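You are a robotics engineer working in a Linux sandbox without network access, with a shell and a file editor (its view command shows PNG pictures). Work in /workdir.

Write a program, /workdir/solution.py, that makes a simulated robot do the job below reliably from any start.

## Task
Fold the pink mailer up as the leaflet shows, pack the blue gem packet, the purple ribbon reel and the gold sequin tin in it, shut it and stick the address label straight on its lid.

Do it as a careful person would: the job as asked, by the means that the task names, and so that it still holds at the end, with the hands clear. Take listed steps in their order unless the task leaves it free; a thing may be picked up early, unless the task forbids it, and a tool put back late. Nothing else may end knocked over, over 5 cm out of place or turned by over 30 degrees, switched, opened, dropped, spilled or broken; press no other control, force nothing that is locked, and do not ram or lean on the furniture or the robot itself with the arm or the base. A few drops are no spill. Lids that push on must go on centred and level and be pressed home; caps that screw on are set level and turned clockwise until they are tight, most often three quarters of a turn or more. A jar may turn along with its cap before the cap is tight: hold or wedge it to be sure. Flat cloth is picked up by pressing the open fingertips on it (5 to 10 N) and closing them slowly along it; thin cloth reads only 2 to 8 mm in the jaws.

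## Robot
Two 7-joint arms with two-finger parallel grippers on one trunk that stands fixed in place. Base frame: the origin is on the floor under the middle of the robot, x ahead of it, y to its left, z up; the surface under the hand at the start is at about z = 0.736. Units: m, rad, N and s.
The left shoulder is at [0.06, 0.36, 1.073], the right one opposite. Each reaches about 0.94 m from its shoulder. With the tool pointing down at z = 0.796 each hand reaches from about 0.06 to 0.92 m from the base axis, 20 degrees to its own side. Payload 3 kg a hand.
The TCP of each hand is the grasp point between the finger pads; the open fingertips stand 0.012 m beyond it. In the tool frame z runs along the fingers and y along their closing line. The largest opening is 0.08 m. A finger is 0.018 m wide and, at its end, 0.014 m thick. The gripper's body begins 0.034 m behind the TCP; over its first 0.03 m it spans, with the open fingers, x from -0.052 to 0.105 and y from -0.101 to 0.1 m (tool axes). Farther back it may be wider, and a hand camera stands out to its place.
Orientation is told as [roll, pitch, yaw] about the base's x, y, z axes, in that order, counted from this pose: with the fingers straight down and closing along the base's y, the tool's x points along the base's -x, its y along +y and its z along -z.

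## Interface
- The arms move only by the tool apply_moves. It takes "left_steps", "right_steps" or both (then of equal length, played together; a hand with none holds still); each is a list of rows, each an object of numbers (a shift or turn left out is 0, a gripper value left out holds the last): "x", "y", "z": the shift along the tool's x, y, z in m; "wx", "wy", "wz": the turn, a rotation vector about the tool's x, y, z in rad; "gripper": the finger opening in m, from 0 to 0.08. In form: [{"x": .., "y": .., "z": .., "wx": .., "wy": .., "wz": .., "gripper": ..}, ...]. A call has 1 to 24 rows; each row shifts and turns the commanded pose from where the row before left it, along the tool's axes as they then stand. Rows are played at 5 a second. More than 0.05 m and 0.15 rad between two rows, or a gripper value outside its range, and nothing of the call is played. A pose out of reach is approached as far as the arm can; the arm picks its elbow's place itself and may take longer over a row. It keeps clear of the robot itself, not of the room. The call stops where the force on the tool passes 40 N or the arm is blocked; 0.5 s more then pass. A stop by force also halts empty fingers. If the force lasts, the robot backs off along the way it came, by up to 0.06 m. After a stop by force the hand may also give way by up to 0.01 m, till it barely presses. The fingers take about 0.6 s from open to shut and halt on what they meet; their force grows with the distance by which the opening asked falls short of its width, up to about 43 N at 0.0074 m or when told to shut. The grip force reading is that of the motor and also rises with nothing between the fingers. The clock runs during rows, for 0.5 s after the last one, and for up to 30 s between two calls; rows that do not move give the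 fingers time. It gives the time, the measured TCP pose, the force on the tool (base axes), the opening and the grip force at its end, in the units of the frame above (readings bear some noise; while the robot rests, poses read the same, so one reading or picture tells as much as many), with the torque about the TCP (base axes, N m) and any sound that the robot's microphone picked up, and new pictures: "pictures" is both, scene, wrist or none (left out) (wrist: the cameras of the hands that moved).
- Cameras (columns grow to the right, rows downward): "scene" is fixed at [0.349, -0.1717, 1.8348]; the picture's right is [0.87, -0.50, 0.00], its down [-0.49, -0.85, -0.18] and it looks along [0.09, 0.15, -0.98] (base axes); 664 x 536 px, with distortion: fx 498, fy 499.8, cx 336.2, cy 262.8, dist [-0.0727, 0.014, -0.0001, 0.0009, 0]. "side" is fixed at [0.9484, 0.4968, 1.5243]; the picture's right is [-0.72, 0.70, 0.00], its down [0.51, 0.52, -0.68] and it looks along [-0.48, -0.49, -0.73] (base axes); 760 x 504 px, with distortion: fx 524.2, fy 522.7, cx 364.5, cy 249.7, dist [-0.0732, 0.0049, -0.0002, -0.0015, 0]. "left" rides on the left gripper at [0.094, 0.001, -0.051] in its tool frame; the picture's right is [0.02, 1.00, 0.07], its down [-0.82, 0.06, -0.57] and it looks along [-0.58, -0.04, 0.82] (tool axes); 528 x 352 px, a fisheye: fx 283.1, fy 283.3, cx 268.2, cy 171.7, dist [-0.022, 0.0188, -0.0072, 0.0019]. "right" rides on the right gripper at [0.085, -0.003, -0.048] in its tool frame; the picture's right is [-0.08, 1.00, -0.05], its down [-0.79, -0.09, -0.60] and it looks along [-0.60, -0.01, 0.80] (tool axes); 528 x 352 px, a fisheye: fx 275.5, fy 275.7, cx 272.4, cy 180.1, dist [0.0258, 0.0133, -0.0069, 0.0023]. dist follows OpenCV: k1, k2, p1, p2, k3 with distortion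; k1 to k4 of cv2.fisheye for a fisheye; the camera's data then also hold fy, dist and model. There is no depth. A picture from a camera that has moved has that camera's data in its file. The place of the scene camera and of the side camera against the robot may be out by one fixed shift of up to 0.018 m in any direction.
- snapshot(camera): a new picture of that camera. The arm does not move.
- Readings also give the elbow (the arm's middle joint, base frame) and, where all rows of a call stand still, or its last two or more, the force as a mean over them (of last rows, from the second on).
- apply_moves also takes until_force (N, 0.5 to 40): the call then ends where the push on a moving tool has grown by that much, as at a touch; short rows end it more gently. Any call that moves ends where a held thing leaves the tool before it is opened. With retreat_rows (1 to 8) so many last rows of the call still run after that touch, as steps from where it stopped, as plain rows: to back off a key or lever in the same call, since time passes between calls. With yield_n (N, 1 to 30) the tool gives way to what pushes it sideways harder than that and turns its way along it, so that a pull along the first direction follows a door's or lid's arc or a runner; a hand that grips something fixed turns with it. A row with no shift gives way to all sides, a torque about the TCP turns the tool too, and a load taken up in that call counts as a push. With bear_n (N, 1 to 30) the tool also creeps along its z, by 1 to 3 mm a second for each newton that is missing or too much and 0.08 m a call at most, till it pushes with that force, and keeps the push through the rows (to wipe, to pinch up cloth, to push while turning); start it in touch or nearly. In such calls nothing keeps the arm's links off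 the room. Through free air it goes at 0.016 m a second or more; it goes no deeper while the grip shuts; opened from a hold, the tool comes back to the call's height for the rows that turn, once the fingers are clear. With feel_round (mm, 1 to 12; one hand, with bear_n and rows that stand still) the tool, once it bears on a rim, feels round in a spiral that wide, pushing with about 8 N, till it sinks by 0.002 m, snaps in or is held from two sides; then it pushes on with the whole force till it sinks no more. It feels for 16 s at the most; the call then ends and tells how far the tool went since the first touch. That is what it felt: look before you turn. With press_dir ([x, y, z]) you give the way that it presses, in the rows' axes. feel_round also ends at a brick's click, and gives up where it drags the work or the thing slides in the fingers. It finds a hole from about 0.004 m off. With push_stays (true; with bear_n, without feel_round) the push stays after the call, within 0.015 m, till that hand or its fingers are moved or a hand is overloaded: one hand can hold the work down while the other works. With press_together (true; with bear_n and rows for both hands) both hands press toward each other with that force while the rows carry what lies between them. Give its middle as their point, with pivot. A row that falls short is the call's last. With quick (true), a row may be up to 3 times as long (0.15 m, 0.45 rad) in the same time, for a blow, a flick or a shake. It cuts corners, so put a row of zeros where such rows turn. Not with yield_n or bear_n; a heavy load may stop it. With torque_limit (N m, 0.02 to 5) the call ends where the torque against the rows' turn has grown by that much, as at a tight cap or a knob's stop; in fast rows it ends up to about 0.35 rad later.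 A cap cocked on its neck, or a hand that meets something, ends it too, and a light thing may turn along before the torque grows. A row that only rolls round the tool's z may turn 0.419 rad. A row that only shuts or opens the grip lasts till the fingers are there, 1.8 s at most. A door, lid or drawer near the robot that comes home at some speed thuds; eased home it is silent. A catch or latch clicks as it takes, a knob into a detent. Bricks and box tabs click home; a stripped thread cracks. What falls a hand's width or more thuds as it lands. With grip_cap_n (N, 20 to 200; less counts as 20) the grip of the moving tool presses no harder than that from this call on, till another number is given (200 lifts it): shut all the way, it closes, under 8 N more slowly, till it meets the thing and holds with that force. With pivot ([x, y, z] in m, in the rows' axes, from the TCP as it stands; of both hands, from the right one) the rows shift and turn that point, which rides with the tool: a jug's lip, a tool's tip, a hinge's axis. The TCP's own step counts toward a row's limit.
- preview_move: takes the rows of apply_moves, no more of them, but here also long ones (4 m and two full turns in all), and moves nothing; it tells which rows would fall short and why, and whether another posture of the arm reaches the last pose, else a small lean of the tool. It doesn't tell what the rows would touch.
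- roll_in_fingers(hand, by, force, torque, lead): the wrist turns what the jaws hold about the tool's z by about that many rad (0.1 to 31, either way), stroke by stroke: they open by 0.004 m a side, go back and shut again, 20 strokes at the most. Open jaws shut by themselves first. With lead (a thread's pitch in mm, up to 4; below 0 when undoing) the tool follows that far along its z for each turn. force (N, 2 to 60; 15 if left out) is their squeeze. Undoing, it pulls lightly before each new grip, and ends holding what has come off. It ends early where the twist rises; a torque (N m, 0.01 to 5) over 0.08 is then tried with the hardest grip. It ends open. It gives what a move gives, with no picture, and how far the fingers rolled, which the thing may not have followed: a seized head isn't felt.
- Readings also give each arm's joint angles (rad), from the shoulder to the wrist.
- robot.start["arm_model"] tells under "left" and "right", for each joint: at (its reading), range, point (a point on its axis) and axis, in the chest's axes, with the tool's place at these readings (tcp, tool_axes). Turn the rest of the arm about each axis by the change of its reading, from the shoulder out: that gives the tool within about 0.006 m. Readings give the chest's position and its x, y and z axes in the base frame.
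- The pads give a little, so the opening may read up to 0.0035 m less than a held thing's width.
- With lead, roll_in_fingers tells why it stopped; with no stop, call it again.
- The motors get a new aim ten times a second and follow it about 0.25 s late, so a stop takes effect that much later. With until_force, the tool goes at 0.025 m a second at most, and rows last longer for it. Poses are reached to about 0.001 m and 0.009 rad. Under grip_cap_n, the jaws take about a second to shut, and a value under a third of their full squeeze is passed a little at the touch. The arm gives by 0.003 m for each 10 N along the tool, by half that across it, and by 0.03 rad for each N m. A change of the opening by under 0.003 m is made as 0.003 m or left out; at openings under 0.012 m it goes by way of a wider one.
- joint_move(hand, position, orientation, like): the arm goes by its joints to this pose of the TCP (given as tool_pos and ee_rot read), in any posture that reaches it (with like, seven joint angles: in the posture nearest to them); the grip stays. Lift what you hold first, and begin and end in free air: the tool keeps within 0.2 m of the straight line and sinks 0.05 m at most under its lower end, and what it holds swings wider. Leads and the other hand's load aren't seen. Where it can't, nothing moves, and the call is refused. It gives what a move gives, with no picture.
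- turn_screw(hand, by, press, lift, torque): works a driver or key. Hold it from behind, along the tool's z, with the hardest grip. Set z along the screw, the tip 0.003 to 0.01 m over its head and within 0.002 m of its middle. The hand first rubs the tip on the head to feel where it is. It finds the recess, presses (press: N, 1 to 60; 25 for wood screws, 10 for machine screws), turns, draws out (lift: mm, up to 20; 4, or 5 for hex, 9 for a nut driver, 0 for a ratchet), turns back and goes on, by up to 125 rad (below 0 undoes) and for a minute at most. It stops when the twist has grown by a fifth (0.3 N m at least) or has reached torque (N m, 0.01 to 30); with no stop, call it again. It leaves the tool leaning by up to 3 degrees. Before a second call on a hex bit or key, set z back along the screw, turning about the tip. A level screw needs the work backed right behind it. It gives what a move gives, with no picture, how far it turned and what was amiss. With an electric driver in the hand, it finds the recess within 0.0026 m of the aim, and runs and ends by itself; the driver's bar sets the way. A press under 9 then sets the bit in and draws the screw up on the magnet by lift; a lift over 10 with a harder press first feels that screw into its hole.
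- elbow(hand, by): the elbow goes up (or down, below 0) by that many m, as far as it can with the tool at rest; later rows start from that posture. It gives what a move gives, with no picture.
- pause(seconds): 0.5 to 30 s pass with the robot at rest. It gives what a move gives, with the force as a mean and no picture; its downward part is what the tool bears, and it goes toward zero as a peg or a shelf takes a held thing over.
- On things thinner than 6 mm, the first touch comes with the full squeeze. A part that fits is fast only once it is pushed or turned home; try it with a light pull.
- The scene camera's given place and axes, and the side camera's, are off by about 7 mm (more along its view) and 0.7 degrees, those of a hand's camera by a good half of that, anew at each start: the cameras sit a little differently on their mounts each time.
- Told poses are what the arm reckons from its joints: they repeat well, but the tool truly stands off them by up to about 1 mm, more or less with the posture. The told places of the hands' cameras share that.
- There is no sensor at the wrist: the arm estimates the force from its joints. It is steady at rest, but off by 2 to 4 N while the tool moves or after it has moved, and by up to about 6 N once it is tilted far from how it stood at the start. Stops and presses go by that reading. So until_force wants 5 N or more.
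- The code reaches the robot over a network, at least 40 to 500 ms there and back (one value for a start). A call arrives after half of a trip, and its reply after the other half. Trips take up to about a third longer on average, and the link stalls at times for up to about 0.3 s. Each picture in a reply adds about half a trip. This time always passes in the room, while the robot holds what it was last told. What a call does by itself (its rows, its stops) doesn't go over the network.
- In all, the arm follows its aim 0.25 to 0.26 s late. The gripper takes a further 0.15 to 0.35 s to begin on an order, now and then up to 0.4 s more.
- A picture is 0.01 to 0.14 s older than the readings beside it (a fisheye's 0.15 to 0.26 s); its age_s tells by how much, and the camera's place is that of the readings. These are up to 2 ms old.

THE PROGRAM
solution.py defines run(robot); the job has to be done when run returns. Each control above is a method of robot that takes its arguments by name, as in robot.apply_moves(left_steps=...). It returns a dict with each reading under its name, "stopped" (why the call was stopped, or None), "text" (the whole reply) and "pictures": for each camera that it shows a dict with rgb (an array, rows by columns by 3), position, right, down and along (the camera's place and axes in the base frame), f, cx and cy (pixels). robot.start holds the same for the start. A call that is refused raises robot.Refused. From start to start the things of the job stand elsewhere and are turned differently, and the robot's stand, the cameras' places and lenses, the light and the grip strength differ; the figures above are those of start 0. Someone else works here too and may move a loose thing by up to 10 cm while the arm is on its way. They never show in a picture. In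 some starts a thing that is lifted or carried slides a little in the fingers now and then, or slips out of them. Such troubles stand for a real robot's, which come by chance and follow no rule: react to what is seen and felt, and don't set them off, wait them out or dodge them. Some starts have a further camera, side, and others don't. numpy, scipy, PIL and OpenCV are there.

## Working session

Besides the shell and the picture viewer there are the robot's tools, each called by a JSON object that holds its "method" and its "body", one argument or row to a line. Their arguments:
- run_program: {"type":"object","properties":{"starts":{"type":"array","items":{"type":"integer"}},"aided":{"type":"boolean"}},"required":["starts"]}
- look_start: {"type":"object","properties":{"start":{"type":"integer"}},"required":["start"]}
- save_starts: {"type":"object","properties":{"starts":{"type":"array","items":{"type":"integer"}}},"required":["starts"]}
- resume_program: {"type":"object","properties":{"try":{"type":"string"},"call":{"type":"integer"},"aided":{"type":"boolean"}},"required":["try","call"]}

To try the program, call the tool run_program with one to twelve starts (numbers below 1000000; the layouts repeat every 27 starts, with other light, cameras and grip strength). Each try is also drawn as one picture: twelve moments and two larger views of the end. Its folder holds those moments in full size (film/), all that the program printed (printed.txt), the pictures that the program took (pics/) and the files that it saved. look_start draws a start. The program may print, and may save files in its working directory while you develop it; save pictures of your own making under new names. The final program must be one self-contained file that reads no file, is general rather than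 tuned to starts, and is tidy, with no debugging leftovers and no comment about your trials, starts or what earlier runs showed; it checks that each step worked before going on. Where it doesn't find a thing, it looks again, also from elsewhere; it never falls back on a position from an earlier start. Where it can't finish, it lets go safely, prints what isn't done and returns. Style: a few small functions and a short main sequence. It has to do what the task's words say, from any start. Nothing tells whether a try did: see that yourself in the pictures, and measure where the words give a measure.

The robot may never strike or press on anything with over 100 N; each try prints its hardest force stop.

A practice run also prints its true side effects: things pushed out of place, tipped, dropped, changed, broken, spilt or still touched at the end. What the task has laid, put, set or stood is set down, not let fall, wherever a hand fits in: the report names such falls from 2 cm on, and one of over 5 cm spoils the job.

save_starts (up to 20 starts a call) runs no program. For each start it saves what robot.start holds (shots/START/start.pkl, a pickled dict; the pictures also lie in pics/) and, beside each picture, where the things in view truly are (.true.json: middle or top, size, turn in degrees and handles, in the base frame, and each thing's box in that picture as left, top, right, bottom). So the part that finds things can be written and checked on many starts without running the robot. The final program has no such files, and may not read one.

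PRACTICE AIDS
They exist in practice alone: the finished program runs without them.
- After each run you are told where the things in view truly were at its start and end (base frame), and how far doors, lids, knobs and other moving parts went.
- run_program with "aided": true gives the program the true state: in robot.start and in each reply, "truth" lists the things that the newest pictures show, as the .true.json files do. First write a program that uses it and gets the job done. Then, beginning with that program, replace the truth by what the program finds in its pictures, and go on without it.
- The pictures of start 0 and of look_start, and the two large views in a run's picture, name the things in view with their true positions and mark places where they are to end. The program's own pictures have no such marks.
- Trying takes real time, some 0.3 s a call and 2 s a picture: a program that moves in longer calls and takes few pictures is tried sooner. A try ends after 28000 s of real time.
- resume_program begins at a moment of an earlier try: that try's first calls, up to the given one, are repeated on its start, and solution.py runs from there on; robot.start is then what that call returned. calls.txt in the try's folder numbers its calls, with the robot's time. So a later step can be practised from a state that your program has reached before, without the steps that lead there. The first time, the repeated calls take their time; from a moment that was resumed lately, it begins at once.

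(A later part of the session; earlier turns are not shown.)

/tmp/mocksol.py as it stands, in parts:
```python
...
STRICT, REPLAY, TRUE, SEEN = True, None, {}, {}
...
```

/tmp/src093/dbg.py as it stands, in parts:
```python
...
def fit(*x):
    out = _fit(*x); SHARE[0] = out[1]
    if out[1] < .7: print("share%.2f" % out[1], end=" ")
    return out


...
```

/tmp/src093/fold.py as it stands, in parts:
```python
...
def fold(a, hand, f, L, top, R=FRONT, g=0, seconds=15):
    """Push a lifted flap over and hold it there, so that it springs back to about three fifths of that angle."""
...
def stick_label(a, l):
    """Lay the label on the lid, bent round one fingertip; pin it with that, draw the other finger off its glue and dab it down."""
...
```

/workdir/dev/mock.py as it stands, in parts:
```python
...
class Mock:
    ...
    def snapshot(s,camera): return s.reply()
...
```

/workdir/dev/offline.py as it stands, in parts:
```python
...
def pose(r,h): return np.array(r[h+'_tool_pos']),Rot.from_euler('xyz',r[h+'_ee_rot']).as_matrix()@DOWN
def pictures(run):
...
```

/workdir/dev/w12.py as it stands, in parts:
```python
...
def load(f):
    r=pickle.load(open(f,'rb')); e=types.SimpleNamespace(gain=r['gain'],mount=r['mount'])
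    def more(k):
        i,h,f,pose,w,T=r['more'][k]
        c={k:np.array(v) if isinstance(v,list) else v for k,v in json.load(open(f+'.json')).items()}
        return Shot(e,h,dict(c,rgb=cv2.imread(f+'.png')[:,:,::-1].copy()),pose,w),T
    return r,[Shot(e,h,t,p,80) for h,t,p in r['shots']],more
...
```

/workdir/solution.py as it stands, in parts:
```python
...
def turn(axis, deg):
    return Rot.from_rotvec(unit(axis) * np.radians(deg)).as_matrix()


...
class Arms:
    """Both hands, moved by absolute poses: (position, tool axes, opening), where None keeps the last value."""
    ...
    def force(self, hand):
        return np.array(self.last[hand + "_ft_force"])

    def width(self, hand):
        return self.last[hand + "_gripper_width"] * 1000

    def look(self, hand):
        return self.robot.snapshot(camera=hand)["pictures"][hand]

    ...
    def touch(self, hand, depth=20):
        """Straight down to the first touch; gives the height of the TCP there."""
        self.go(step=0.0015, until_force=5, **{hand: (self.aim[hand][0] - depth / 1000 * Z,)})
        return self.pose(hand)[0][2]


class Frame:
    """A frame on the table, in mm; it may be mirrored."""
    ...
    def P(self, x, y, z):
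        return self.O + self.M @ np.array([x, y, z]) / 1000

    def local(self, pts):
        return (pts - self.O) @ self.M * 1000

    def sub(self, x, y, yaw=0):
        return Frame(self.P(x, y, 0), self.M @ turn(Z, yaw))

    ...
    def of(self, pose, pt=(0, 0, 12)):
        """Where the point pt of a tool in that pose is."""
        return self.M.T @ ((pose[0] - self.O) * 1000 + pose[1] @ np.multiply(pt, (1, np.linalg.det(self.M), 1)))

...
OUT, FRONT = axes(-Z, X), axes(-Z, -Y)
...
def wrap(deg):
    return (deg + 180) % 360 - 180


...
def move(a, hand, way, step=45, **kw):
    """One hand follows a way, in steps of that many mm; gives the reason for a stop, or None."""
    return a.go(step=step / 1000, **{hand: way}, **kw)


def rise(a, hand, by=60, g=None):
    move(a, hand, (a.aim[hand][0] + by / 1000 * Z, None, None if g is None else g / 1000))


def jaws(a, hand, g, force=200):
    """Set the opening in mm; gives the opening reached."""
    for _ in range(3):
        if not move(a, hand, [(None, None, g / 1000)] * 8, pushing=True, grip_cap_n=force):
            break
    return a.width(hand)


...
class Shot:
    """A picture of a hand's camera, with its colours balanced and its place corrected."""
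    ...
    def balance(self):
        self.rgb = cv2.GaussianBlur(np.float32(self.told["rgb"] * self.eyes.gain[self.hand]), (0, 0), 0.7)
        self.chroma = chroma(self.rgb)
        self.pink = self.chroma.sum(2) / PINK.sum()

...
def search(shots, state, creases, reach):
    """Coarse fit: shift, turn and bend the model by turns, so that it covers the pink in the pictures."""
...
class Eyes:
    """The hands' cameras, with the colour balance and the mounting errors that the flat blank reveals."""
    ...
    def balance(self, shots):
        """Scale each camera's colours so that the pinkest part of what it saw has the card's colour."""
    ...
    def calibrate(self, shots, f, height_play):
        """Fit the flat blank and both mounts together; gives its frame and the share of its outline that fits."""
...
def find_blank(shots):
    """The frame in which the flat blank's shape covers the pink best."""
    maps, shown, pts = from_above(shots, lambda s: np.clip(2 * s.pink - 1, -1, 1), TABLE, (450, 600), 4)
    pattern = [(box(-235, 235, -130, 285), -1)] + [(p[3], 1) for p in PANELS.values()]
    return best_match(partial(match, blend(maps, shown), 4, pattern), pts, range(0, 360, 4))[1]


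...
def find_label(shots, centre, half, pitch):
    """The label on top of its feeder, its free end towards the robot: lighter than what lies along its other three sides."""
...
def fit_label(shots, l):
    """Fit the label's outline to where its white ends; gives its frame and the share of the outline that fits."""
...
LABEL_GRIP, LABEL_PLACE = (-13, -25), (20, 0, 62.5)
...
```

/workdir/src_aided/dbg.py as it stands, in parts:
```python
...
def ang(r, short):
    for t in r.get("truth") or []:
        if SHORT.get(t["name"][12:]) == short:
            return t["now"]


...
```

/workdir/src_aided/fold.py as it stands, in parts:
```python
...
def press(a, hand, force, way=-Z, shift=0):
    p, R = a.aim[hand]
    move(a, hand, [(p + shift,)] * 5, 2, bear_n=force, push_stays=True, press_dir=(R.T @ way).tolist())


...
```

```bash
cd /workdir && cat dev/offline.py; cat src/dbg.py; cat > dev/ly.py <<'EOF'
"""ly.py RUN...: mailer yaw before and after labelling, and the label's, from the pictures."""
import sys,glob,json,numpy as np,cv2,importlib.util
from multiprocessing import Pool
sp=importlib.util.spec_from_file_location('s','/workdir/runs/094_start405/solution.py'); s=importlib.util.module_from_spec(sp); sp.loader.exec_module(s)
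def told(f):
    c={k:(np.array(v) if isinstance(v,list) else v) for k,v in json.load(open(f[:-4]+'.json')).items()}; c['rgb']=cv2.imread(f)[...,::-1].copy(); return c
def camR(c): return np.column_stack([c['right'],c['down'],c['along']])
NOM={'left':(np.array([.094,.001,-.051]),np.column_stack([[.02,1,.07],[-.82,.06,-.57],[-.58,-.04,.82]])),'right':(np.array([.09,0,-.05]),np.column_stack([[0,1,0],[-.8,0,-.6],[-.6,0,.8]]))}
def shot(e,f,g=80):
    h='left' if 'left' in f else 'right'; c=told(f); R=camR(c)@NOM['right'][1].T
    return s.Shot(e,h,c,(c['position']-R@NOM['right'][0],R),g)
def one(d):
    fs=sorted(f for f in glob.glob(d+'/pics/*.png') if '/000' not in f); e=s.Eyes(None)
    S=[shot(e,f) for f in fs[:6]]; e.balance(S); f0,_=e.calibrate(S,s.find_blank(S),10)
    out=[]
    last=shot(e,fs[-1]); p,R=last.pose
    guess=s.Frame((p[0]+.01,p[1]+.02,f0.O[2]),s.turn(s.Z,-92)); ang={k:90.0 for k in s.PANELS}; ang['base']=0
    for pair in (fs[-9:-7],fs[-4:-2]):
        T=[shot(e,f) for f in pair]; st=s.search(T,(guess,ang),[],40); (f,_),share=s.fit(T,st,{}); out.append((f,share))
    l,sh=s.fit_label([last],s.Frame(f.P(*s.LABEL_PLACE),f.M))
    lf=s.find_label([shot(e,fs[-7])],np.array([*shot(e,fs[-7]).pose[0][:2],f0.O[2]]),(140,140),1); lf,_=s.fit_label([shot(e,fs[-7]),shot(e,fs[-6])],lf)
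    Rh=shot(e,fs[-5]).pose[1]@last.pose[1].T@f.M@s.FRONT
    z=lf.M.T@Rh[:,2]
    return '%-14s box %.1f -> %.1f (%.2f %.2f) moved %s | label-box %.1f at %s | feeder yaw %.0f grip lean %.0f yaw %.0f'%(d.split('/')[-1],out[0][0].yaw,f.yaw,out[0][1],share,np.round(out[0][0].local(f.O)[:2]),s.wrap(l.yaw-f.yaw),np.round(f.local(l.O)[:2]),lf.yaw,np.degrees(np.arccos(-z[2])),np.degrees(np.arctan2(z[1],z[0])))
if __name__=='__main__':
    D=[d for r in sys.argv[1:] for d in sorted(glob.glob('/workdir/runs/%s*'%r))]
    print('\n'.join(Pool(4).map(one,D)))
EOF
OMP_NUM_THREADS=1 python3 dev/ly.py 093 094
```

```text
"""Pictures of a run with the hand's pose and the truth."""
import sys,glob,json,importlib.util
sys.path.insert(0,'/workdir/dev')
import numpy as np, cv2
from scipy.spatial.transform import Rotation as Rot
from tools import loadcam,start,truth
def module(*names):
    g={}
    exec(compile(''.join(open('/workdir/src/%s.py'%n).read() for n in names),'mod','exec'),g); return g
DOWN=np.diag([-1.,1,-1])
def pose(r,h): return np.array(r[h+'_tool_pos']),Rot.from_euler('xyz',r[h+'_ee_rot']).as_matrix()@DOWN
def pictures(run):
    d=glob.glob('/workdir/runs/%s*'%run)[0]; L=[json.loads(l) for l in open(d+'/log.txt')]
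    files=[f for f in sorted(glob.glob(d+'/pics/*.png'),key=lambda f:int(f.split('/')[-1].split('_')[0])) if '/000_' not in f]; out={}; T={}; last=None
    files=files[len(files)-sum(n=='snapshot' for n,_,_ in L):]
    for i,(n,kw,r) in enumerate(L):
        T=dict(T,**{t['name']:t for t in r.get('truth') or []})
        if 'left_tool_pos' in r: last=r
        if n=='snapshot':
            f=files.pop(0); h=kw['camera']; assert h in f
            if h!='scene': out[int(f.split('/')[-1].split('_')[0])]=dict(hand=h,told=loadcam(f),pose=pose(last,h),opening=last[h+'_gripper_width']*1000),T,i
    return out

import json, time
STRICT, REPLAY, TRUE, SEEN = True, None, {}, {}
SHORT = {"front wall": ("F", "front"), "back wall": ("B", "back"), "lid": ("lid", "lid"), "tuck flap": ("tuck", "tuck")}
for h in HANDS:
    SHORT.update({h + " " + k: (h[0] + s, h + " " + n) for k, s, n in (("front ear", "fe", "front ear"), ("back ear", "be", "back ear"), ("outer wall", "o", "outer"),
                                                                 ("wall top", "t", "top"), ("inner wall", "i", "inner"), ("lid wing", "w", "wing"))})
SHORT = {"pink mailer " + k: v for k, v in SHORT.items()}


def note(r):
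    keys = ("time:", "stops so far", "hardest press", "left_", "right_", "chest", "left joints", "right joints")
    return " | ".join(l for l in r["text"].split("\n") if not l.startswith(keys) and "as much as was asked" not in l)


_play = Arms.play


def _logged(self, tracks, **kw):
    s = _play(self, tracks, **kw)
    n = note(self.last)
    if n:
        print("[!%d %s]" % (self.robot.n, "left tool" if "held thing" in n and "heard" not in n else n.replace("the force on the tool passed its limit at", "F").replace("out of reach, approached as far as the arm can", "short").split(" (the read")[0][:80]), end=" ")
    return s


Arms.play = _logged


class Spy:
    """Logs every call of the robot; replays an earlier log first."""
    def __init__(self, robot):
        global print
        self._r, self.start, self.Refused, self.old = robot, robot.start, robot.Refused, []
        open("log.txt", "w").close()
        if REPLAY:
            self.old = [json.loads(l) for l in open(REPLAY[0] + "/log.txt")][:REPLAY[1] + 1]
            self.start = self.old[0][2]
            _p = print
            print = lambda *x, **k: self.n >= REPLAY[1] and _p(*x, **k)
        self.n = -1; self._dump("start", {}, self.start)
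    def _dump(self, name, kw, r):
        self.n += 1
        TRUE.update({t["name"]: t for t in r.get("truth") or []})
        with open("log.txt", "a") as f:
            f.write(json.dumps((name, kw, {k: v for k, v in r.items() if k != "pictures"}), default=lambda o: np.asarray(o).tolist()) + "\n")
    def __getattr__(self, name):
        def call(**kw):
            if self.n + 1 < len(self.old):
                was, _, r = self.old[self.n + 1]
                if name == "preview_move" != was: return {"text": ""}
                assert was == name, (self.n + 1, was, name)
                if name == "snapshot":
                    f = r.setdefault("pic", "/workdir/p/%s/%d" % (REPLAY[0].split("/")[-1], self.n + 1))
                    c = {k: np.array(v) if isinstance(v, list) else v for k, v in json.load(open(f + ".json")).items()}
                    r["pictures"] = {kw["camera"]: dict(c, rgb=cv2.imread(f + ".png")[:, :, ::-1].copy())}
            else:
                r = getattr(self._r, name)(**kw)
            self._dump(name, kw, r)
            return r
        return call


_init = Arms.__init__
Arms.__init__ = lambda self, robot: _init(self, robot if type(robot).__name__ == "Mock" else Spy(robot))


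def D(a, tag="", hand=None):
    now = {v[0]: TRUE[k]["now"] for k, v in SHORT.items() if k in TRUE}
    ch = {k: v for k, v in now.items() if abs(v - SEEN.get(k, 0)) > 3.5}
    SEEN.update(ch)
    print(tag, *["%s=%.0f" % kv for kv in ch.items()], *(["%.0fN" % np.linalg.norm(a.force(hand))] if hand else []), end="|")


def S(a, tag):
    print()
    print("# " + tag, "@%d" % a.robot.n, end=": ")


_locate, _fit = Mailer.locate, fit
SHARE = [0]


def fit(*x):
    out = _fit(*x); SHARE[0] = out[1]
    if out[1] < .7: print("share%.2f" % out[1], end=" ")
    return out


def locate(self, *hands, **kw):
    f = _locate(self, *hands, **kw)
    t, out = TRUE.get("pink mailer"), []
    if t:
        e, yaw = -f.local(t["centre"])[:2], wrap(f.yaw - t["yaw"])
        if np.linalg.norm(e) > 1.8 or abs(yaw) > 1.2: out.append("%.0f,%.0f,%.1f" % (*e, yaw))
        out += ["%s%.0f/%.0f" % (s, self.angles[n], TRUE[k]["now"]) for k, (s, n) in SHORT.items() if k in TRUE and n in kw.get("bent", ()) and abs(self.angles[n] - TRUE[k]["now"]) > (1.5 if s == "B" else 8)]
    else:
        out += ["%s%.0f" % (s, self.angles[n]) for k, (s, n) in SHORT.items() if n in kw.get("bent", ())]
    if out: print("<%d %s>" % (self.eyes.a.robot.n, " ".join(out)), end="")
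    return f


Mailer.locate = locate
_run = run


def run(robot):
    _run(robot)
    t = TRUE.get("pink mailer")
    if t:
        f = Frame(t["centre"], turn(Z, t["yaw"]))
        print("\nEND", t["centre"], t["yaw"], *[(n[-4:], np.round(f.local(TRUE[n]["centre"])).astype(int).tolist(), TRUE[n]["tilt"]) for n in ("blue gem packet", "purple ribbon reel", "gold sequin tin", "address label") if n in TRUE],
              TRUE["address label"]["yaw"] - t["yaw"], *["%s=%.0f" % (v[0], TRUE[k]["now"]) for k, v in SHORT.items() if k in TRUE and abs(TRUE[k]["now"] - 90) > 3])
093_start102   box -93.3 -> -93.1 (0.91 0.92) moved [1. 1.] | label-box -1.1 at [20. -0.] | feeder yaw -74 grip lean 55 yaw -0
093_start111   box -94.4 -> -94.5 (0.92 0.91) moved [2. 1.] | label-box -0.4 at [20. -0.] | feeder yaw -109 grip lean 55 yaw -0
093_start139   box -94.7 -> -94.8 (0.89 0.91) moved [-6.  0.] | label-box -0.7 at [26. -1.] | feeder yaw -58 grip lean 55 yaw 0
093_start169   box -93.7 -> -94.3 (0.91 0.92) moved [5. 2.] | label-box 1.2 at [19. -1.] | feeder yaw -125 grip lean 55 yaw 0
093_start197   box -93.7 -> -93.6 (0.89 0.93) moved [1. 1.] | label-box -0.4 at [19.  1.] | feeder yaw -68 grip lean 55 yaw 0
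093_start228   box -92.7 -> -92.3 (0.91 0.93) moved [3. 2.] | label-box 1.3 at [19. -1.] | feeder yaw -96 grip lean 55 yaw 0
093_start257   box -94.1 -> -93.9 (0.95 0.94) moved [1. 3.] | label-box 1.7 at [18. -0.] | feeder yaw -74 grip lean 55 yaw -0
093_start286   box -95.4 -> -95.4 (0.96 0.94) moved [-2.  1.] | label-box -0.0 at [23. -1.] | feeder yaw -104 grip lean 55 yaw -0
093_start314   box -91.2 -> -90.7 (0.91 0.90) moved [1. 1.] | label-box -2.3 at [21.  1.] | feeder yaw -60 grip lean 55 yaw 0
093_start349   box -93.4 -> -93.1 (0.91 0.92) moved [1. 3.] | label-box -1.9 at [20. -3.] | feeder yaw -117 grip lean 55 yaw -0
093_start83    box -94.9 -> -94.6 (0.92 0.90) moved [1. 1.] | label-box -1.0 at [19. -2.] | feeder yaw -91 grip lean 55 yaw 0
093_start94    box -91.5 -> -90.9 (0.91 0.93) moved [1. 2.] | label-box -0.2 at [19. -1.] | feeder yaw -117 grip lean 55 yaw 0
094_start405   box -92.7 -> -92.7 (0.92 0.93) moved [1. 0.] | label-box 0.9 at [19. -1.] | feeder yaw -87 grip lean 54 yaw -0
094_start433   box -93.8 -> -94.1 (0.90 0.92) moved [-1.  2.] | label-box 0.0 at [25. -2.] | feeder yaw -93 grip lean 55 yaw -0
094_start464   box -92.4 -> -96.6 (0.93 0.93) moved [6. 1.] | label-box 4.3 at [18. -0.] | feeder yaw -54 grip lean 55 yaw -0
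094_start492   box -94.0 -> -93.7 (0.95 0.93) moved [0. 2.] | label-box -0.6 at [19. -1.] | feeder yaw -99 grip lean 55 yaw -0
094_start522   box -93.1 -> -92.2 (0.86 0.93) moved [-1.  4.] | label-box -0.7 at [24. -3.] | feeder yaw -84 grip lean 55 yaw 0
094_start550   box -93.5 -> -92.9 (0.94 0.91) moved [4. 1.] | label-box -1.6 at [18. -1.] | feeder yaw -83 grip lean 55 yaw -0
094_start578   box -94.2 -> -93.9 (0.92 0.93) moved [1. 1.] | label-box 4.5 at [17. -0.] | feeder yaw -95 grip lean 55 yaw -0
094_start639   box -93.8 -> -93.2 (0.92 0.92) moved [1. 2.] | label-box 2.7 at [19. -1.] | feeder yaw -69 grip lean 55 yaw -0
094_start667   box -91.8 -> -92.1 (0.91 0.92) moved [-4.  0.] | label-box -0.1 at [25. -0.] | feeder yaw -109 grip lean 55 yaw 0
094_start752   box -91.7 -> -91.7 (0.93 0.93) moved [2. 2.] | label-box 4.3 at [17.  1.] | feeder yaw -112 grip lean 44 yaw 12
094_start780   box -94.7 -> -93.8 (0.90 0.90) moved [ 3. -1.] | label-box -0.7 at [19. -1.] | feeder yaw -111 grip lean 55 yaw 0
094_start809   box -91.4 -> -90.9 (0.94 0.94) moved [1. 2.] | label-box -0.1 at [20. -3.] | feeder yaw -112 grip lean 55 yaw 0
```

```bash
cd /workdir
F=""; for s in 094_start464 094_start578 094_start752 094_start639 094_start809 094_start433; do F="$F $(ls runs/$s/pics/*.png | tail -5 | head -1)"; done; python3 dev/mont.py 3 0.8 $F; tail -42 runs/094_start578/calls.txt | tr '\n' ';'; sed -n '/^def brace/,/^def wing/p' src/fold.py; grep -n "def anchor" -A14 src/fold.py
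```

```text
529 1236.1 s snapshot;530 1238.0 s apply_moves;531 1239.3 s pause;532 1239.6 s snapshot;533 1241.6 s apply_moves;534 1243.3 s apply_moves;535 1246.3 s apply_moves;536 1249.1 s apply_moves;537 1251.9 s apply_moves;538 1256.7 s apply_moves;539 1257.7 s apply_moves;540 1258.9 s pause;541 1259.2 s snapshot;542 1263.5 s apply_moves;543 1269.1 s apply_moves;544 1270.3 s apply_moves;545 1272.6 s apply_moves;546 1275.2 s apply_moves;547 1276.6 s apply_moves;548 1278.6 s apply_moves;549 1281.0 s apply_moves;550 1282.1 s apply_moves;551 1284.9 s apply_moves;552 1289.9 s apply_moves;553 1294.8 s apply_moves;554 1299.8 s apply_moves;555 1305.2 s apply_moves;556 1306.3 s apply_moves;557 1308.9 s apply_moves;558 1310.8 s joint_move;559 1312.0 s pause;560 1312.3 s snapshot;561 1312.7 s snapshot;562 1315.6 s apply_moves;563 1317.0 s pause;564 1317.3 s snapshot;565 1317.7 s snapshot;566 1320.2 s apply_moves;567 1322.6 s apply_moves;568 1323.6 s apply_moves;569 1325.0 s apply_moves;570 1327.3 s apply_moves;def brace(a, m, hand):
    """Hold the box down by the front end of a side wall, clear of the lid's sweep."""
    hold(a, hand, m.frame.side(hand).sub(84, -30), turn(Y, 24) @ OUT, (-9, -47, 12), 80, 66.5, 22, 12)
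    m.locate(OTHER[hand])


def wing(a, m, hand):
226:def anchor(a, m, hand):
227-    """Hold the box down by the top of a locked side wall."""
228-    hold(a, hand, m.frame.side(hand).sub(76, -22), turn(Y, 5) @ FRONT, back(FRONT, 80), 80, 64, 24); D(a, 'anchor')
229-
230-
231-def brace(a, m, hand):
232-    """Hold the box down by the front end of a side wall, clear of the lid's sweep."""
233-    hold(a, hand, m.frame.side(hand).sub(84, -30), turn(Y, 24) @ OUT, (-9, -47, 12), 80, 66.5, 22, 12)
234-    m.locate(OTHER[hand])
235-
236-
237-def wing(a, m, hand):
238-    """Sweep a wing of the standing lid inwards."""
239-    def at(t, z=122, over=0):
240-        x, y = np.add(polar(40, t), polar(1.5 + abs(polar(9, t)[0]), t - 90))
```

View /workdir/v/a.png

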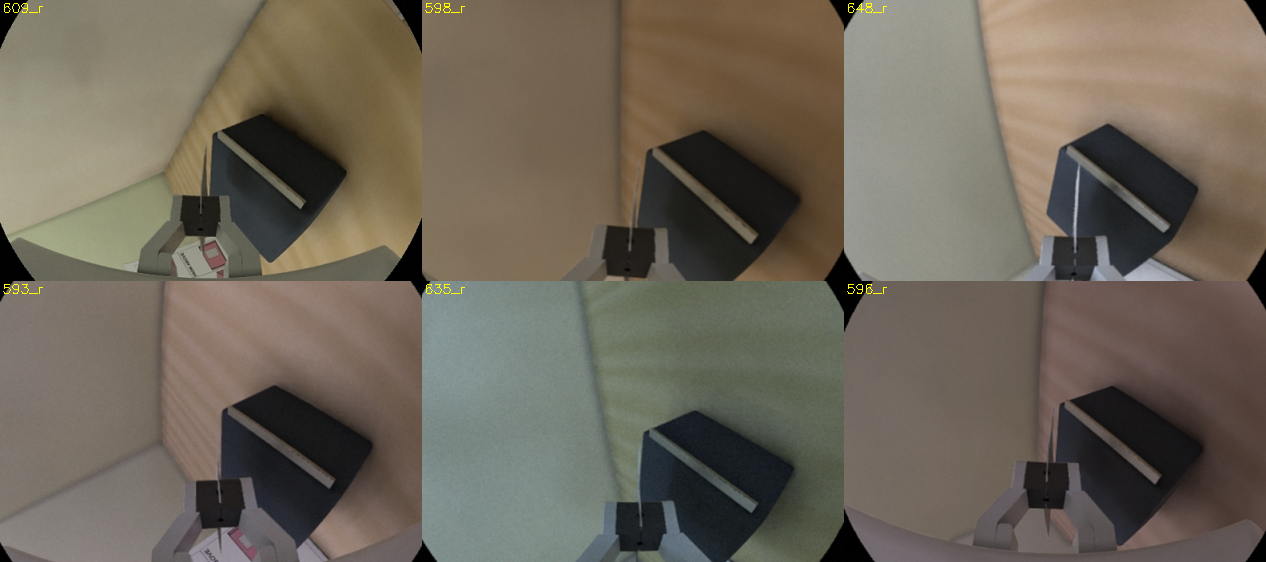

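```bash
cd /workdir && cp solution.py /tmp/solution_093.py && cat > src/e6.py <<'EOF'

def T(a, tag):
    a.look("right"); a.look("left"); t, b = TRUE["address label"], TRUE["pink mailer"]
    print(tag, "L(%.0f %.0f %.0f)" % tuple(F0.local(t["centre"])), "t%d y%.0f" % (t["tilt"], wrap(t["yaw"] - F0.yaw)), "B(%.0f %.0f" % tuple(F0.local(b["centre"])[:2]), "y%.0f)" % wrap(b["yaw"] - F0.yaw),
          "tip", np.round(F0.of(a.pose("right"), (0, -a.width("right") / 2, 12)), 1), "w%.1f" % a.width("right"), np.round(F0.M.T @ a.force("right")))

def begin(robot):
    global F0
    a = Arms(robot); robot = a.robot
    robot.snapshot(camera="scene"); a.look("left")
    b = TRUE["pink mailer"]; F0 = Frame((*b["centre"][:2], b["centre"][2] - .0015), turn(Z, b["yaw"]))
    return a, Frame(F0.P(*LABEL_PLACE), F0.M)

def run(robot):
    a, l = begin(robot)
    def at(x, z, lean=5, g=None):
        return l.sub(*LABEL_GRIP).at(x, 0, z, turn(Y, lean) @ FRONT, (0, -(g or 0) / 2, 12), g)
    move(a, "right", [at(27, 90, -27), at(27, 50, -27)], 30); T(a, "over"); print(TRUE["address label"])
    for w in [(27, 39, -27), (14, 29, -27), (7, 17, -20), (5, 10)]:
        move(a, "right", [at(*w)], 2); T(a, str(w))
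    jaws(a, "right", 4); T(a, "open4")
    a.touch("right"); T(a, "touch")
    z = l.of(a.pose("right"))[2]
    for gs in ([4] * 3, range(7, 23, 3), range(25, 47, 3)):
        move(a, "right", [at(7, z - 3, g=g) for g in gs], pushing=True); T(a, "g%d" % gs[-1])
    rise(a, "right", 20); T(a, "up")
    jaws(a, "right", 0)
    for y in (-25, -8, 8, 25):
        move(a, "right", [l.at(x, y, z + h, FRONT) for x in (13, -13) for h in (6, 6, 2, 0, -2, -4, -5, -5, -5, 6)], 30, pushing=True); T(a, "dab")
    rise(a, "right")
EOF
./mk e6
```

```text
(no output)
```

{"method": "resume_program", "body": {
  "try": "094_start578",
  "call": 541,
  "aided": true
}}

```text
start 578: the program ran to its end; ended at 1321 s after 49 calls; force stops 1, the hardest at 40 N; side effects: none; picture: runs/095_start578/film.png
truly, at the start (base frame, m): pink mailer middle [0.454, -0.038, 0.743], turned -133.0 degrees; blue gem packet middle [0.533, 0.221, 0.75], turned 127.0 degrees; pink mailer inside top [0.457, -0.041, 0.744], turned -133.0 degrees; purple ribbon reel middle [0.364, -0.334, 0.75], turned 108.0 degrees; gold sequin tin middle [0.418, 0.139, 0.75], turned 69.0 degrees; address label middle [0.5, -0.435, 0.817], turned -95.0 degrees; pink mailer left front ear middle [0.469, 0.096, 0.743], turned to -0.0 degrees (shut 90.0, open 0.0); pink mailer left outer wall middle [0.536, 0.049, 0.743], turned to -0.0 degrees (shut 90.0, open 0.0); pink mailer left wall top middle [0.559, 0.074, 0.743], turned to -0.0 degrees (shut 90.0, open 0.0); pink mailer front wall middle [0.395, 0.018, 0.743], turned to 0.0 degrees (shut 90.0, open 0.0); pink mailer left inner wall middle [0.581, 0.098, 0.743], turned to -0.0 degrees (shut 90.0, open 0.0); pink mailer left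 back ear middle [0.587, -0.014, 0.743], turned to 0.0 degrees (shut 90.0, open 0.0); pink mailer back wall middle [0.515, -0.094, 0.743], turned to -0.0 degrees (shut 90.0, open 0.0); label feeder middle [0.548, -0.439, 0.779], turned -95.0 degrees; pink mailer right lid wing middle [0.506, -0.221, 0.743], turned to 0.0 degrees (shut 90.0, open 0.0); pink mailer right back ear middle [0.44, -0.172, 0.743], turned to 0.0 degrees (shut 90.0, open 0.0)
truly, at the end (base frame, m): pink mailer middle [0.424, 0.036, 0.743], turned -94.0 degrees; blue gem packet middle [0.422, 0.007, 0.753], turned 176.0 degrees; pink mailer inside top [0.428, 0.036, 0.744], turned -94.0 degrees; purple ribbon reel middle [0.424, 0.065, 0.753], turned 102.0 degrees; gold sequin tin middle [0.418, 0.013, 0.77], turned 96.0 degrees; address label middle [0.422, 0.017, 0.803], turned -94.0 degrees; pink mailer lid middle [0.424, 0.036, 0.802], turned to 91.5 degrees (shut 90.0, open 0.0); pink mailer back wall middle [0.474, 0.032, 0.774], turned to 91.1 degrees (shut 90.0, open 0.0); pink mailer right wall top middle [0.418, -0.049, 0.804], turned to 88.6 degrees (shut 90.0, open 0.0); pink mailer left wall top middle [0.429, 0.121, 0.804], turned to 88.9 degrees (shut 90.0, open 0.0); pink mailer right lid wing middle [0.42, -0.04, 0.779], turned to 91.9 degrees (shut 90.0, open 0.0); pink mailer tuck flap middle [0.375, 0.039, 0.772], turned to 88.1 degrees (shut 90.0, open 0.0); pink mailer left lid wing middle [0.43, 0.111, 0.779], turned to 95.3 degrees (shut 90.0, open 0.0); pink mailer front wall middle [0.372, 0.04, 0.773], turned to 89.3 degrees (shut 90.0, open 0.0); pink mailer right inner wall middle [0.418, -0.045, 0.774], turned to 90.7 degrees (shut 90.0, open 0.0); pink mailer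 right back ear middle [0.446, -0.051, 0.772], turned to 89.5 degrees (shut 90.0, open 0.0)
truly, parts that move: pink mailer left front ear turns from 90 (shut) to 0 (open) degrees: -0 at the start, -55.4 to 149.5 on the way, 89.4 at the end; pink mailer left outer wall turns from 90 (shut) to 0 (open) degrees: -0 at the start, -0 to 90.5 on the way, 89.5 at the end; pink mailer left wall top turns from 90 (shut) to 0 (open) degrees: -0 at the start, -2.4 to 90.5 on the way, 88.9 at the end; pink mailer front wall turns from 90 (shut) to 0 (open) degrees: 0 at the start, 0 to 154 on the way, 89.3 at the end; pink mailer left inner wall turns from 90 (shut) to 0 (open) degrees: -0 at the start, -0 to 141.1 on the way, 90.5 at the end; pink mailer left back ear turns from 90 (shut) to 0 (open) degrees: 0 at the start, 0 to 151 on the way, 89.4 at the end; pink mailer back wall turns from 90 (shut) to 0 (open) degrees: -0 at the start, -0 to 91.2 on the way, 91.1 at the end; pink mailer right lid wing turns from 90 (shut) to 0 (open) degrees: 0 at the start, -1.3 to 154.1 on the way, 91.9 at the end
over L(39 1 99) t65 y1 B(0 0 y0) tip [ 34.2 -25.2 111.7] w0.2 [ 3. -1.  1.]
{'name': 'address label', 'centre': [0.421, -0.001, 0.841], 'size': [0.056, 0.07, 0.0], 'yaw': -93.0, 'tilt': 65, 'foot_top_z': [0.815, 0.866]}
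(27, 39, -27) L(40 1 88) t63 y1 B(0 0 y0) tip [ 34.1 -24.6 100.6] w0.2 [ 2. -0.  0.]
(14, 29, -27) L(31 1 82) t43 y1 B(0 0 y0) tip [ 21.3 -24.7  90.8] w0.2 [ 3. -0. -1.]
(7, 17, -20) L(25 1 77) t24 y0 B(0 0 y0) tip [ 13.7 -24.7  79.4] w0.2 [ 2.  0. -0.]
(5, 10) L(22 1 74) t15 y0 B(0 0 y0) tip [ 11.7 -24.1  72.6] w0.2 [2. 0. 0.]
open4 L(21 0 75) t16 y-1 B(0 0 y0) tip [ 13.9 -24.4  72.2] w4.4 [2. 0. 0.]
touch L(19 0 70) t2 y0 B(0 0 y0) tip [ 13.3 -24.5  63. ] w4.4 [ 1. -1.  1.]
g4 L(20 -1 70) t2 y0 B(0 0 y0) tip [ 13.6 -24.8  62.6] w4.2 [-1. -1.  5.]
g22 L(21 -1 64) t3 y0 B(2 0 y0) tip [ 15.1 -24.4  62.2] w22.0 [ 4. -0.  4.]
g46 L(21 0 61) t3 y0 B(3 0 y0) tip [ 15.5 -24.3  61.8] w46.2 [ 4. -0.  6.]
up L(21 -1 61) t3 y0 B(2 0 y0) tip [ 15.1 -24.6  79.7] w46.0 [ 1. -0. -1.]
dab L(21 0 61) t3 y0 B(2 0 y0) tip [  7.5 -24.9  68.7] w0.0 [ 1. -1. -1.]
dab L(21 0 61) t3 y0 B(2 0 y0) tip [ 7.3 -8.4 69.7] w0.0 [1. 1. 0.]
dab L(21 0 61) t3 y0 B(2 0 y0) tip [ 7.4  8.1 69. ] w0.0 [ 0.  0. -0.]
dab L(21 0 61) t3 y0 B(2 1 y0) tip [ 7.6 24.3 68.4] w0.0 [1. 0. 0.]
```

```bash
cd /workdir && cat > src/e7.py <<'EOF'

def run(robot):
    a, l = begin(robot)
    def at(x, z, lean=5, g=None, yaw=0):
        return l.sub(0, -25, yaw).sub(-13, 0).at(x, 0, z, turn(Y, lean) @ FRONT, (0, -(g or 0) / 2, 12), g)
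    move(a, "right", [at(27, 90, -27), at(27, 50, -27)], 30)
    move(a, "right", [at(27, 39, -27), at(14, 29, -27), at(7, 17, -20), at(5, 10)], 2)
    jaws(a, "right", 4)
    a.touch("right")
    z = l.of(a.pose("right"))[2]
    for gs in ([4] * 3, range(7, 23, 3), range(25, 47, 3)):
        move(a, "right", [at(7, z - 3, g=g) for g in gs], pushing=True)
    T(a, "open")
    for d in (3, 5, 7):
        for yaw in (0, 10, 0):
            move(a, "right", [at(7, z - d, g=46, yaw=yaw)] * 4, pushing=True, spin=0.03); T(a, "d%d yaw%d" % (d, yaw))
    rise(a, "right")
EOF
./mk e6 e7
```

```text
(no output)
```

{"method": "resume_program", "body": {
  "try": "094_start578",
  "call": 541,
  "aided": true
}}

```text
start 578: the program crashed; ended at 1260 s after 2 calls; force stops 0; side effects: kit label is still touched; picture: runs/096_start578/film.png
truly, at the start (base frame, m): pink mailer middle [0.454, -0.038, 0.743], turned -133.0 degrees; blue gem packet middle [0.533, 0.221, 0.75], turned 127.0 degrees; pink mailer inside top [0.457, -0.041, 0.744], turned -133.0 degrees; purple ribbon reel middle [0.364, -0.334, 0.75], turned 108.0 degrees; gold sequin tin middle [0.418, 0.139, 0.75], turned 69.0 degrees; address label middle [0.5, -0.435, 0.817], turned -95.0 degrees; pink mailer left front ear middle [0.469, 0.096, 0.743], turned to -0.0 degrees (shut 90.0, open 0.0); pink mailer left outer wall middle [0.536, 0.049, 0.743], turned to -0.0 degrees (shut 90.0, open 0.0); pink mailer left wall top middle [0.559, 0.074, 0.743], turned to -0.0 degrees (shut 90.0, open 0.0); pink mailer front wall middle [0.395, 0.018, 0.743], turned to 0.0 degrees (shut 90.0, open 0.0); pink mailer left inner wall middle [0.581, 0.098, 0.743], turned to -0.0 degrees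 (shut 90.0, open 0.0); pink mailer left back ear middle [0.587, -0.014, 0.743], turned to 0.0 degrees (shut 90.0, open 0.0); pink mailer back wall middle [0.515, -0.094, 0.743], turned to -0.0 degrees (shut 90.0, open 0.0); label feeder middle [0.548, -0.439, 0.779], turned -95.0 degrees; pink mailer right lid wing middle [0.506, -0.221, 0.743], turned to 0.0 degrees (shut 90.0, open 0.0); pink mailer right back ear middle [0.44, -0.172, 0.743], turned to 0.0 degrees (shut 90.0, open 0.0)
truly, at the end (base frame, m): pink mailer inside top [0.427, 0.038, 0.744], turned -94.0 degrees; address label middle [0.5, -0.432, 0.868], turned -95.0 degrees; label feeder middle [0.548, -0.439, 0.779], turned -95.0 degrees; pink mailer left wall top middle [0.429, 0.123, 0.804], turned to 88.9 degrees (shut 90.0, open 0.0); pink mailer left outer wall middle [0.429, 0.126, 0.774], turned to 89.5 degrees (shut 90.0, open 0.0); pink mailer left lid wing middle [0.43, 0.112, 0.78], turned to 95.4 degrees (shut 90.0, open 0.0); pink mailer left inner wall middle [0.429, 0.119, 0.774], turned to 90.4 degrees (shut 90.0, open 0.0); pink mailer right wall top middle [0.417, -0.047, 0.804], turned to 88.6 degrees (shut 90.0, open 0.0); pink mailer right outer wall middle [0.416, -0.05, 0.774], turned to 89.5 degrees (shut 90.0, open 0.0); pink mailer right inner wall middle [0.417, -0.043, 0.774], turned to 90.7 degrees (shut 90.0, open 0.0); pink mailer right lid wing middle [0.419, -0.038, 0.78], turned to 92.1 degrees (shut 90.0, open 0.0); pink mailer lid middle [0.424, 0.038, 0.803], turned to 91.4 degrees (shut 90.0, open 0.0); pink mailer back wall middle [0.474, 0.034, 0.774], turned to 90.1 degrees (shut 90.0, open 0.0); pink mailer tuck flap middle [0.375, 0.041, 0.774], turned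 to 88.1 degrees (shut 90.0, open 0.0); pink mailer front wall middle [0.372, 0.042, 0.773], turned to 90.1 degrees (shut 90.0, open 0.0)
truly, parts that move: pink mailer left front ear turns from 90 (shut) to 0 (open) degrees: -0 at the start, -0 to -0 on the way, -0 at the end; pink mailer left outer wall turns from 90 (shut) to 0 (open) degrees: -0 at the start, -0 to 89.5 on the way, 89.5 at the end; pink mailer left wall top turns from 90 (shut) to 0 (open) degrees: -0 at the start, -0 to 88.9 on the way, 88.9 at the end; pink mailer front wall turns from 90 (shut) to 0 (open) degrees: 0 at the start, 0 to 90.1 on the way, 90.1 at the end; pink mailer left inner wall turns from 90 (shut) to 0 (open) degrees: -0 at the start, -0 to 90.4 on the way, 90.4 at the end; pink mailer left back ear turns from 90 (shut) to 0 (open) degrees: 0 at the start, 0 to 0 on the way, 0 at the end; pink mailer back wall turns from 90 (shut) to 0 (open) degrees: -0 at the start, -0 to 90.1 on the way, 90.1 at the end; pink mailer right lid wing turns from 90 (shut) to 0 (open) degrees: 0 at the start, 0 to 92.1 on the way, 92.1 at the end
Traceback (most recent call last):
  File "solution.py", line 1539, in run
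    a, l = begin(robot)
           ~~~~~^^^^^^^
  File "solution.py", line 1517, in begin
    b = TRUE["pink mailer"]; F0 = Frame((*b["centre"][:2], b["centre"][2] - .0015), turn(Z, b["yaw"]))
        ~~~~^^^^^^^^^^^^^^^
KeyError: 'pink mailer'
```

```bash
cd /workdir && python3 - <<'EOF'
p='src/e6.py'; s=open(p).read()
s=s.replace('''b = TRUE["pink mailer"]; F0''','''b = TRUE.setdefault("pink mailer", dict(centre=[.423, .038, .743], yaw=-94.2)); F0''')
open(p,'w').write(s)
EOF
./mk e6 e7
```

```text
(no output)
```

{"method": "resume_program", "body": {
  "try": "094_start578",
  "call": 541,
  "aided": true
}}

```text
start 578: the program ran to its end; ended at 1311 s after 40 calls; force stops 0; side effects: none; picture: runs/097_start578/film.png
truly, at the start (base frame, m): pink mailer middle [0.454, -0.038, 0.743], turned -133.0 degrees; blue gem packet middle [0.533, 0.221, 0.75], turned 127.0 degrees; pink mailer inside top [0.457, -0.041, 0.744], turned -133.0 degrees; purple ribbon reel middle [0.364, -0.334, 0.75], turned 108.0 degrees; gold sequin tin middle [0.418, 0.139, 0.75], turned 69.0 degrees; address label middle [0.5, -0.435, 0.817], turned -95.0 degrees; pink mailer left front ear middle [0.469, 0.096, 0.743], turned to -0.0 degrees (shut 90.0, open 0.0); pink mailer left outer wall middle [0.536, 0.049, 0.743], turned to -0.0 degrees (shut 90.0, open 0.0); pink mailer left wall top middle [0.559, 0.074, 0.743], turned to -0.0 degrees (shut 90.0, open 0.0); pink mailer front wall middle [0.395, 0.018, 0.743], turned to 0.0 degrees (shut 90.0, open 0.0); pink mailer left inner wall middle [0.581, 0.098, 0.743], turned to -0.0 degrees (shut 90.0, open 0.0); pink mailer left back ear middle [0.587, -0.014, 0.743], turned to 0.0 degrees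 (shut 90.0, open 0.0); pink mailer back wall middle [0.515, -0.094, 0.743], turned to -0.0 degrees (shut 90.0, open 0.0); label feeder middle [0.548, -0.439, 0.779], turned -95.0 degrees; pink mailer right lid wing middle [0.506, -0.221, 0.743], turned to 0.0 degrees (shut 90.0, open 0.0); pink mailer right back ear middle [0.44, -0.172, 0.743], turned to 0.0 degrees (shut 90.0, open 0.0)
truly, at the end (base frame, m): pink mailer inside top [0.428, 0.038, 0.744], turned -94.0 degrees; address label middle [0.422, 0.015, 0.803], turned -94.0 degrees; pink mailer lid middle [0.425, 0.038, 0.802], turned to 91.5 degrees (shut 90.0, open 0.0); pink mailer front wall middle [0.372, 0.042, 0.773], turned to 89.2 degrees (shut 90.0, open 0.0); pink mailer tuck flap middle [0.375, 0.042, 0.772], turned to 88.1 degrees (shut 90.0, open 0.0); pink mailer left wall top middle [0.431, 0.123, 0.804], turned to 88.8 degrees (shut 90.0, open 0.0); pink mailer right wall top middle [0.418, -0.047, 0.804], turned to 88.6 degrees (shut 90.0, open 0.0); pink mailer left lid wing middle [0.431, 0.113, 0.779], turned to 95.3 degrees (shut 90.0, open 0.0); pink mailer back wall middle [0.475, 0.034, 0.774], turned to 91.2 degrees (shut 90.0, open 0.0); pink mailer left inner wall middle [0.431, 0.119, 0.774], turned to 90.5 degrees (shut 90.0, open 0.0); pink mailer right lid wing middle [0.42, -0.038, 0.779], turned to 92.0 degrees (shut 90.0, open 0.0); pink mailer left outer wall middle [0.431, 0.126, 0.774], turned to 89.5 degrees (shut 90.0, open 0.0); pink mailer right inner wall middle [0.418, -0.043, 0.774], turned to 90.8 degrees (shut 90.0, open 0.0); pink mailer right outer wall middle [0.417, -0.05, 0.774], turned to 89.5 degrees (shut 90.0, open 0.0); mailer leaflet middle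 [0.799, -0.01, 0.874], turned -84.0 degrees
truly, parts that move: pink mailer left front ear turns from 90 (shut) to 0 (open) degrees: -0 at the start, -0 to -0 on the way, -0 at the end; pink mailer left outer wall turns from 90 (shut) to 0 (open) degrees: -0 at the start, -0 to 89.5 on the way, 89.5 at the end; pink mailer left wall top turns from 90 (shut) to 0 (open) degrees: -0 at the start, -0 to 88.9 on the way, 88.8 at the end; pink mailer front wall turns from 90 (shut) to 0 (open) degrees: 0 at the start, 0 to 90.1 on the way, 89.2 at the end; pink mailer left inner wall turns from 90 (shut) to 0 (open) degrees: -0 at the start, -0 to 90.5 on the way, 90.5 at the end; pink mailer left back ear turns from 90 (shut) to 0 (open) degrees: 0 at the start, 0 to 0 on the way, 0 at the end; pink mailer back wall turns from 90 (shut) to 0 (open) degrees: -0 at the start, -0 to 91.2 on the way, 91.2 at the end; pink mailer right lid wing turns from 90 (shut) to 0 (open) degrees: 0 at the start, 0 to 92.1 on the way, 92 at the end
open L(23 1 62) t3 y0 B(-0 1 y-1) tip [ 13.7 -24.7  62.9] w46.2 [2. 0. 1.]
d3 yaw0 L(23 1 62) t3 y0 B(-0 1 y-1) tip [ 13.5 -24.6  62.9] w46.2 [ 2. -0.  1.]
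d3 yaw10 L(23 1 62) t3 y0 B(-0 1 y-1) tip [ 13.8 -25.4  63.4] w46.2 [1. 1. 1.]
d3 yaw0 L(23 1 62) t3 y0 B(-0 1 y-1) tip [ 14.6 -25.   63.1] w46.2 [ 1. -1.  0.]
d5 yaw0 L(23 1 62) t3 y0 B(-0 1 y-1) tip [ 14.5 -24.7  62.2] w46.2 [ 1. -0.  3.]
d5 yaw10 L(22 2 62) t3 y0 B(-2 2 y0) tip [ 14.4 -25.5  62.3] w46.2 [ 1. -0.  2.]
d5 yaw0 L(23 1 62) t3 y0 B(-1 1 y-1) tip [ 14.  -24.8  62. ] w46.2 [0. 0. 3.]
d7 yaw0 L(23 1 62) t3 y0 B(-1 1 y-1) tip [ 14.  -24.7  61.6] w46.2 [1. 0. 8.]
d7 yaw10 L(22 2 62) t3 y0 B(-1 2 y0) tip [ 14.6 -25.6  61.5] w46.2 [ 2. -1.  8.]
d7 yaw0 L(23 1 62) t3 y0 B(-0 1 y0) tip [ 14.1 -23.9  61.6] w46.2 [-1.  3.  7.]
```

```bash
cd /workdir && python3 - <<'EOF'
p='src/fold.py'; s=open(p).read()
s=s.replace('''    a.touch("right")
    z = l.of(a.pose("right"))[2]; D(a, 'pin%.1f' % z)
    for gs in ([4] * 3, range(7, 23, 3), range(25, 47, 3)):
        move(a, "right", [at(7, z - 3, g=g) for g in gs], pushing=True)
''','''    a.touch("right"); D(a, 'touch')
    a.press("right", 10)
    z = l.of(a.pose("right"))[2]; D(a, 'pin%.1f' % z)
    for gs in ([4] * 3, np.arange(7.5, 22, 3.5), np.arange(25, 47, 3.5)):
        move(a, "right", [at(5, z - 3, g=g) for g in gs], pushing=True); D(a, 'g')
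''')
s=s.replace('''for h in (6, 6, 2, 0, -2, -4, -5, -5, -5, 6)], 30, pushing=True)''','''for h in (8, 8, 4, 2, 0, -2, -4, -4, -4, 8)], 30, pushing=True)''')
open(p,'w').write(s)
EOF
sed -n '/^def stick_label/,$p' src/fold.py; sed -n '/^def swing_lid/,/^def take_label/p' src/fold.py
cat > src/e7.py <<'EOF'

def run(robot):
    global D
    a, l = begin(robot); D = T
    stick_label(a, l); T(a, "end")
    print([x for x in a.last["text"].split("\n") if "hardest" in x])
EOF
./mk e6 e7
```

```text
def stick_label(a, l):
    """Lay the label on the lid, bent round one fingertip; pin it with that, draw the other finger off its glue and dab it down."""
    def at(x, z, lean=5, g=None):
        return l.sub(*LABEL_GRIP).at(x, 0, z, turn(Y, lean) @ FRONT, (0, -(g or 0) / 2, 12), g)
    move(a, "right", [at(27, 90, -27), at(27, 50, -27)], 30)
    move(a, "right", [at(27, 39, -27), at(14, 29, -27), at(7, 17, -20), at(5, 10)], 2)
    jaws(a, "right", 4)
    a.touch("right"); D(a, 'touch')
    a.press("right", 10)
    z = l.of(a.pose("right"))[2]; D(a, 'pin%.1f' % z)
    for gs in ([4] * 3, np.arange(7.5, 22, 3.5), np.arange(25, 47, 3.5)):
        move(a, "right", [at(5, z - 3, g=g) for g in gs], pushing=True); D(a, 'g')
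    rise(a, "right", 20)
    jaws(a, "right", 0)
    for y in (-25, -8, 8, 25):
        move(a, "right", [l.at(x, y, z + h, FRONT) for x in (13, -13) for h in (8, 8, 4, 2, 0, -2, -4, -4, -4, 8)], 30, pushing=True)
    rise(a, "right")
def swing_lid(a, m):
    """Take the corner of lid and tuck flap between the fingers and lead the flap in behind the front wall."""
    def at(lid, tuck):
        y, z = corner(lid)
        slope = np.tan(np.radians(180 - lid - tuck))
        deep = (43 - 1.5 / np.cos(np.radians(lid))) / (np.tan(np.radians(lid)) + slope)
        return f.at(36, y - deep * slope + 21, z - deep, OUT, TIP, 44)
    f = m.frame
    move(a, "right", [f.at(36, 10, 260, OUT, g=28), f.at(36, 52, 225, OUT), f.at(36, 52, 205, OUT)])
    move(a, "right", f.at(36, 52, 168, OUT), 3, pushing=True); D(a, 'over')
    move(a, "right", [f.at(36, 66 - g / 2, 168, OUT, g=g) for g in (32, 36, 40, 44, 44)], pushing=True)
    move(a, "right", [f.at(36, 44, 156, OUT), at(0, 110), at(10, 112)], 3, pushing=True); D(a)
    for way in ([(20, 113), (28, 114), (35, 114)], [(44, 115), (52, 115), (56, 115), (60, 115), (64, 112)],
                [(70, 107), (76, 102), (82, 97), (86, 94), (88, 92)]):
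        move(a, "right", [at(*w) for w in way], 3, pushing=True); D(a, '', 'right')
    for _ in range(2):
        move(a, "right", [(None,)] * 6, bear_n=17); D(a, 'press')
    clear(a, f, *HANDS)
    m.locate(*HANDS, bent={"lid": 91, "tuck": 89}, view=LID_VIEW)
    return m.angles["lid"] > 75


def take_label(a, table):
```

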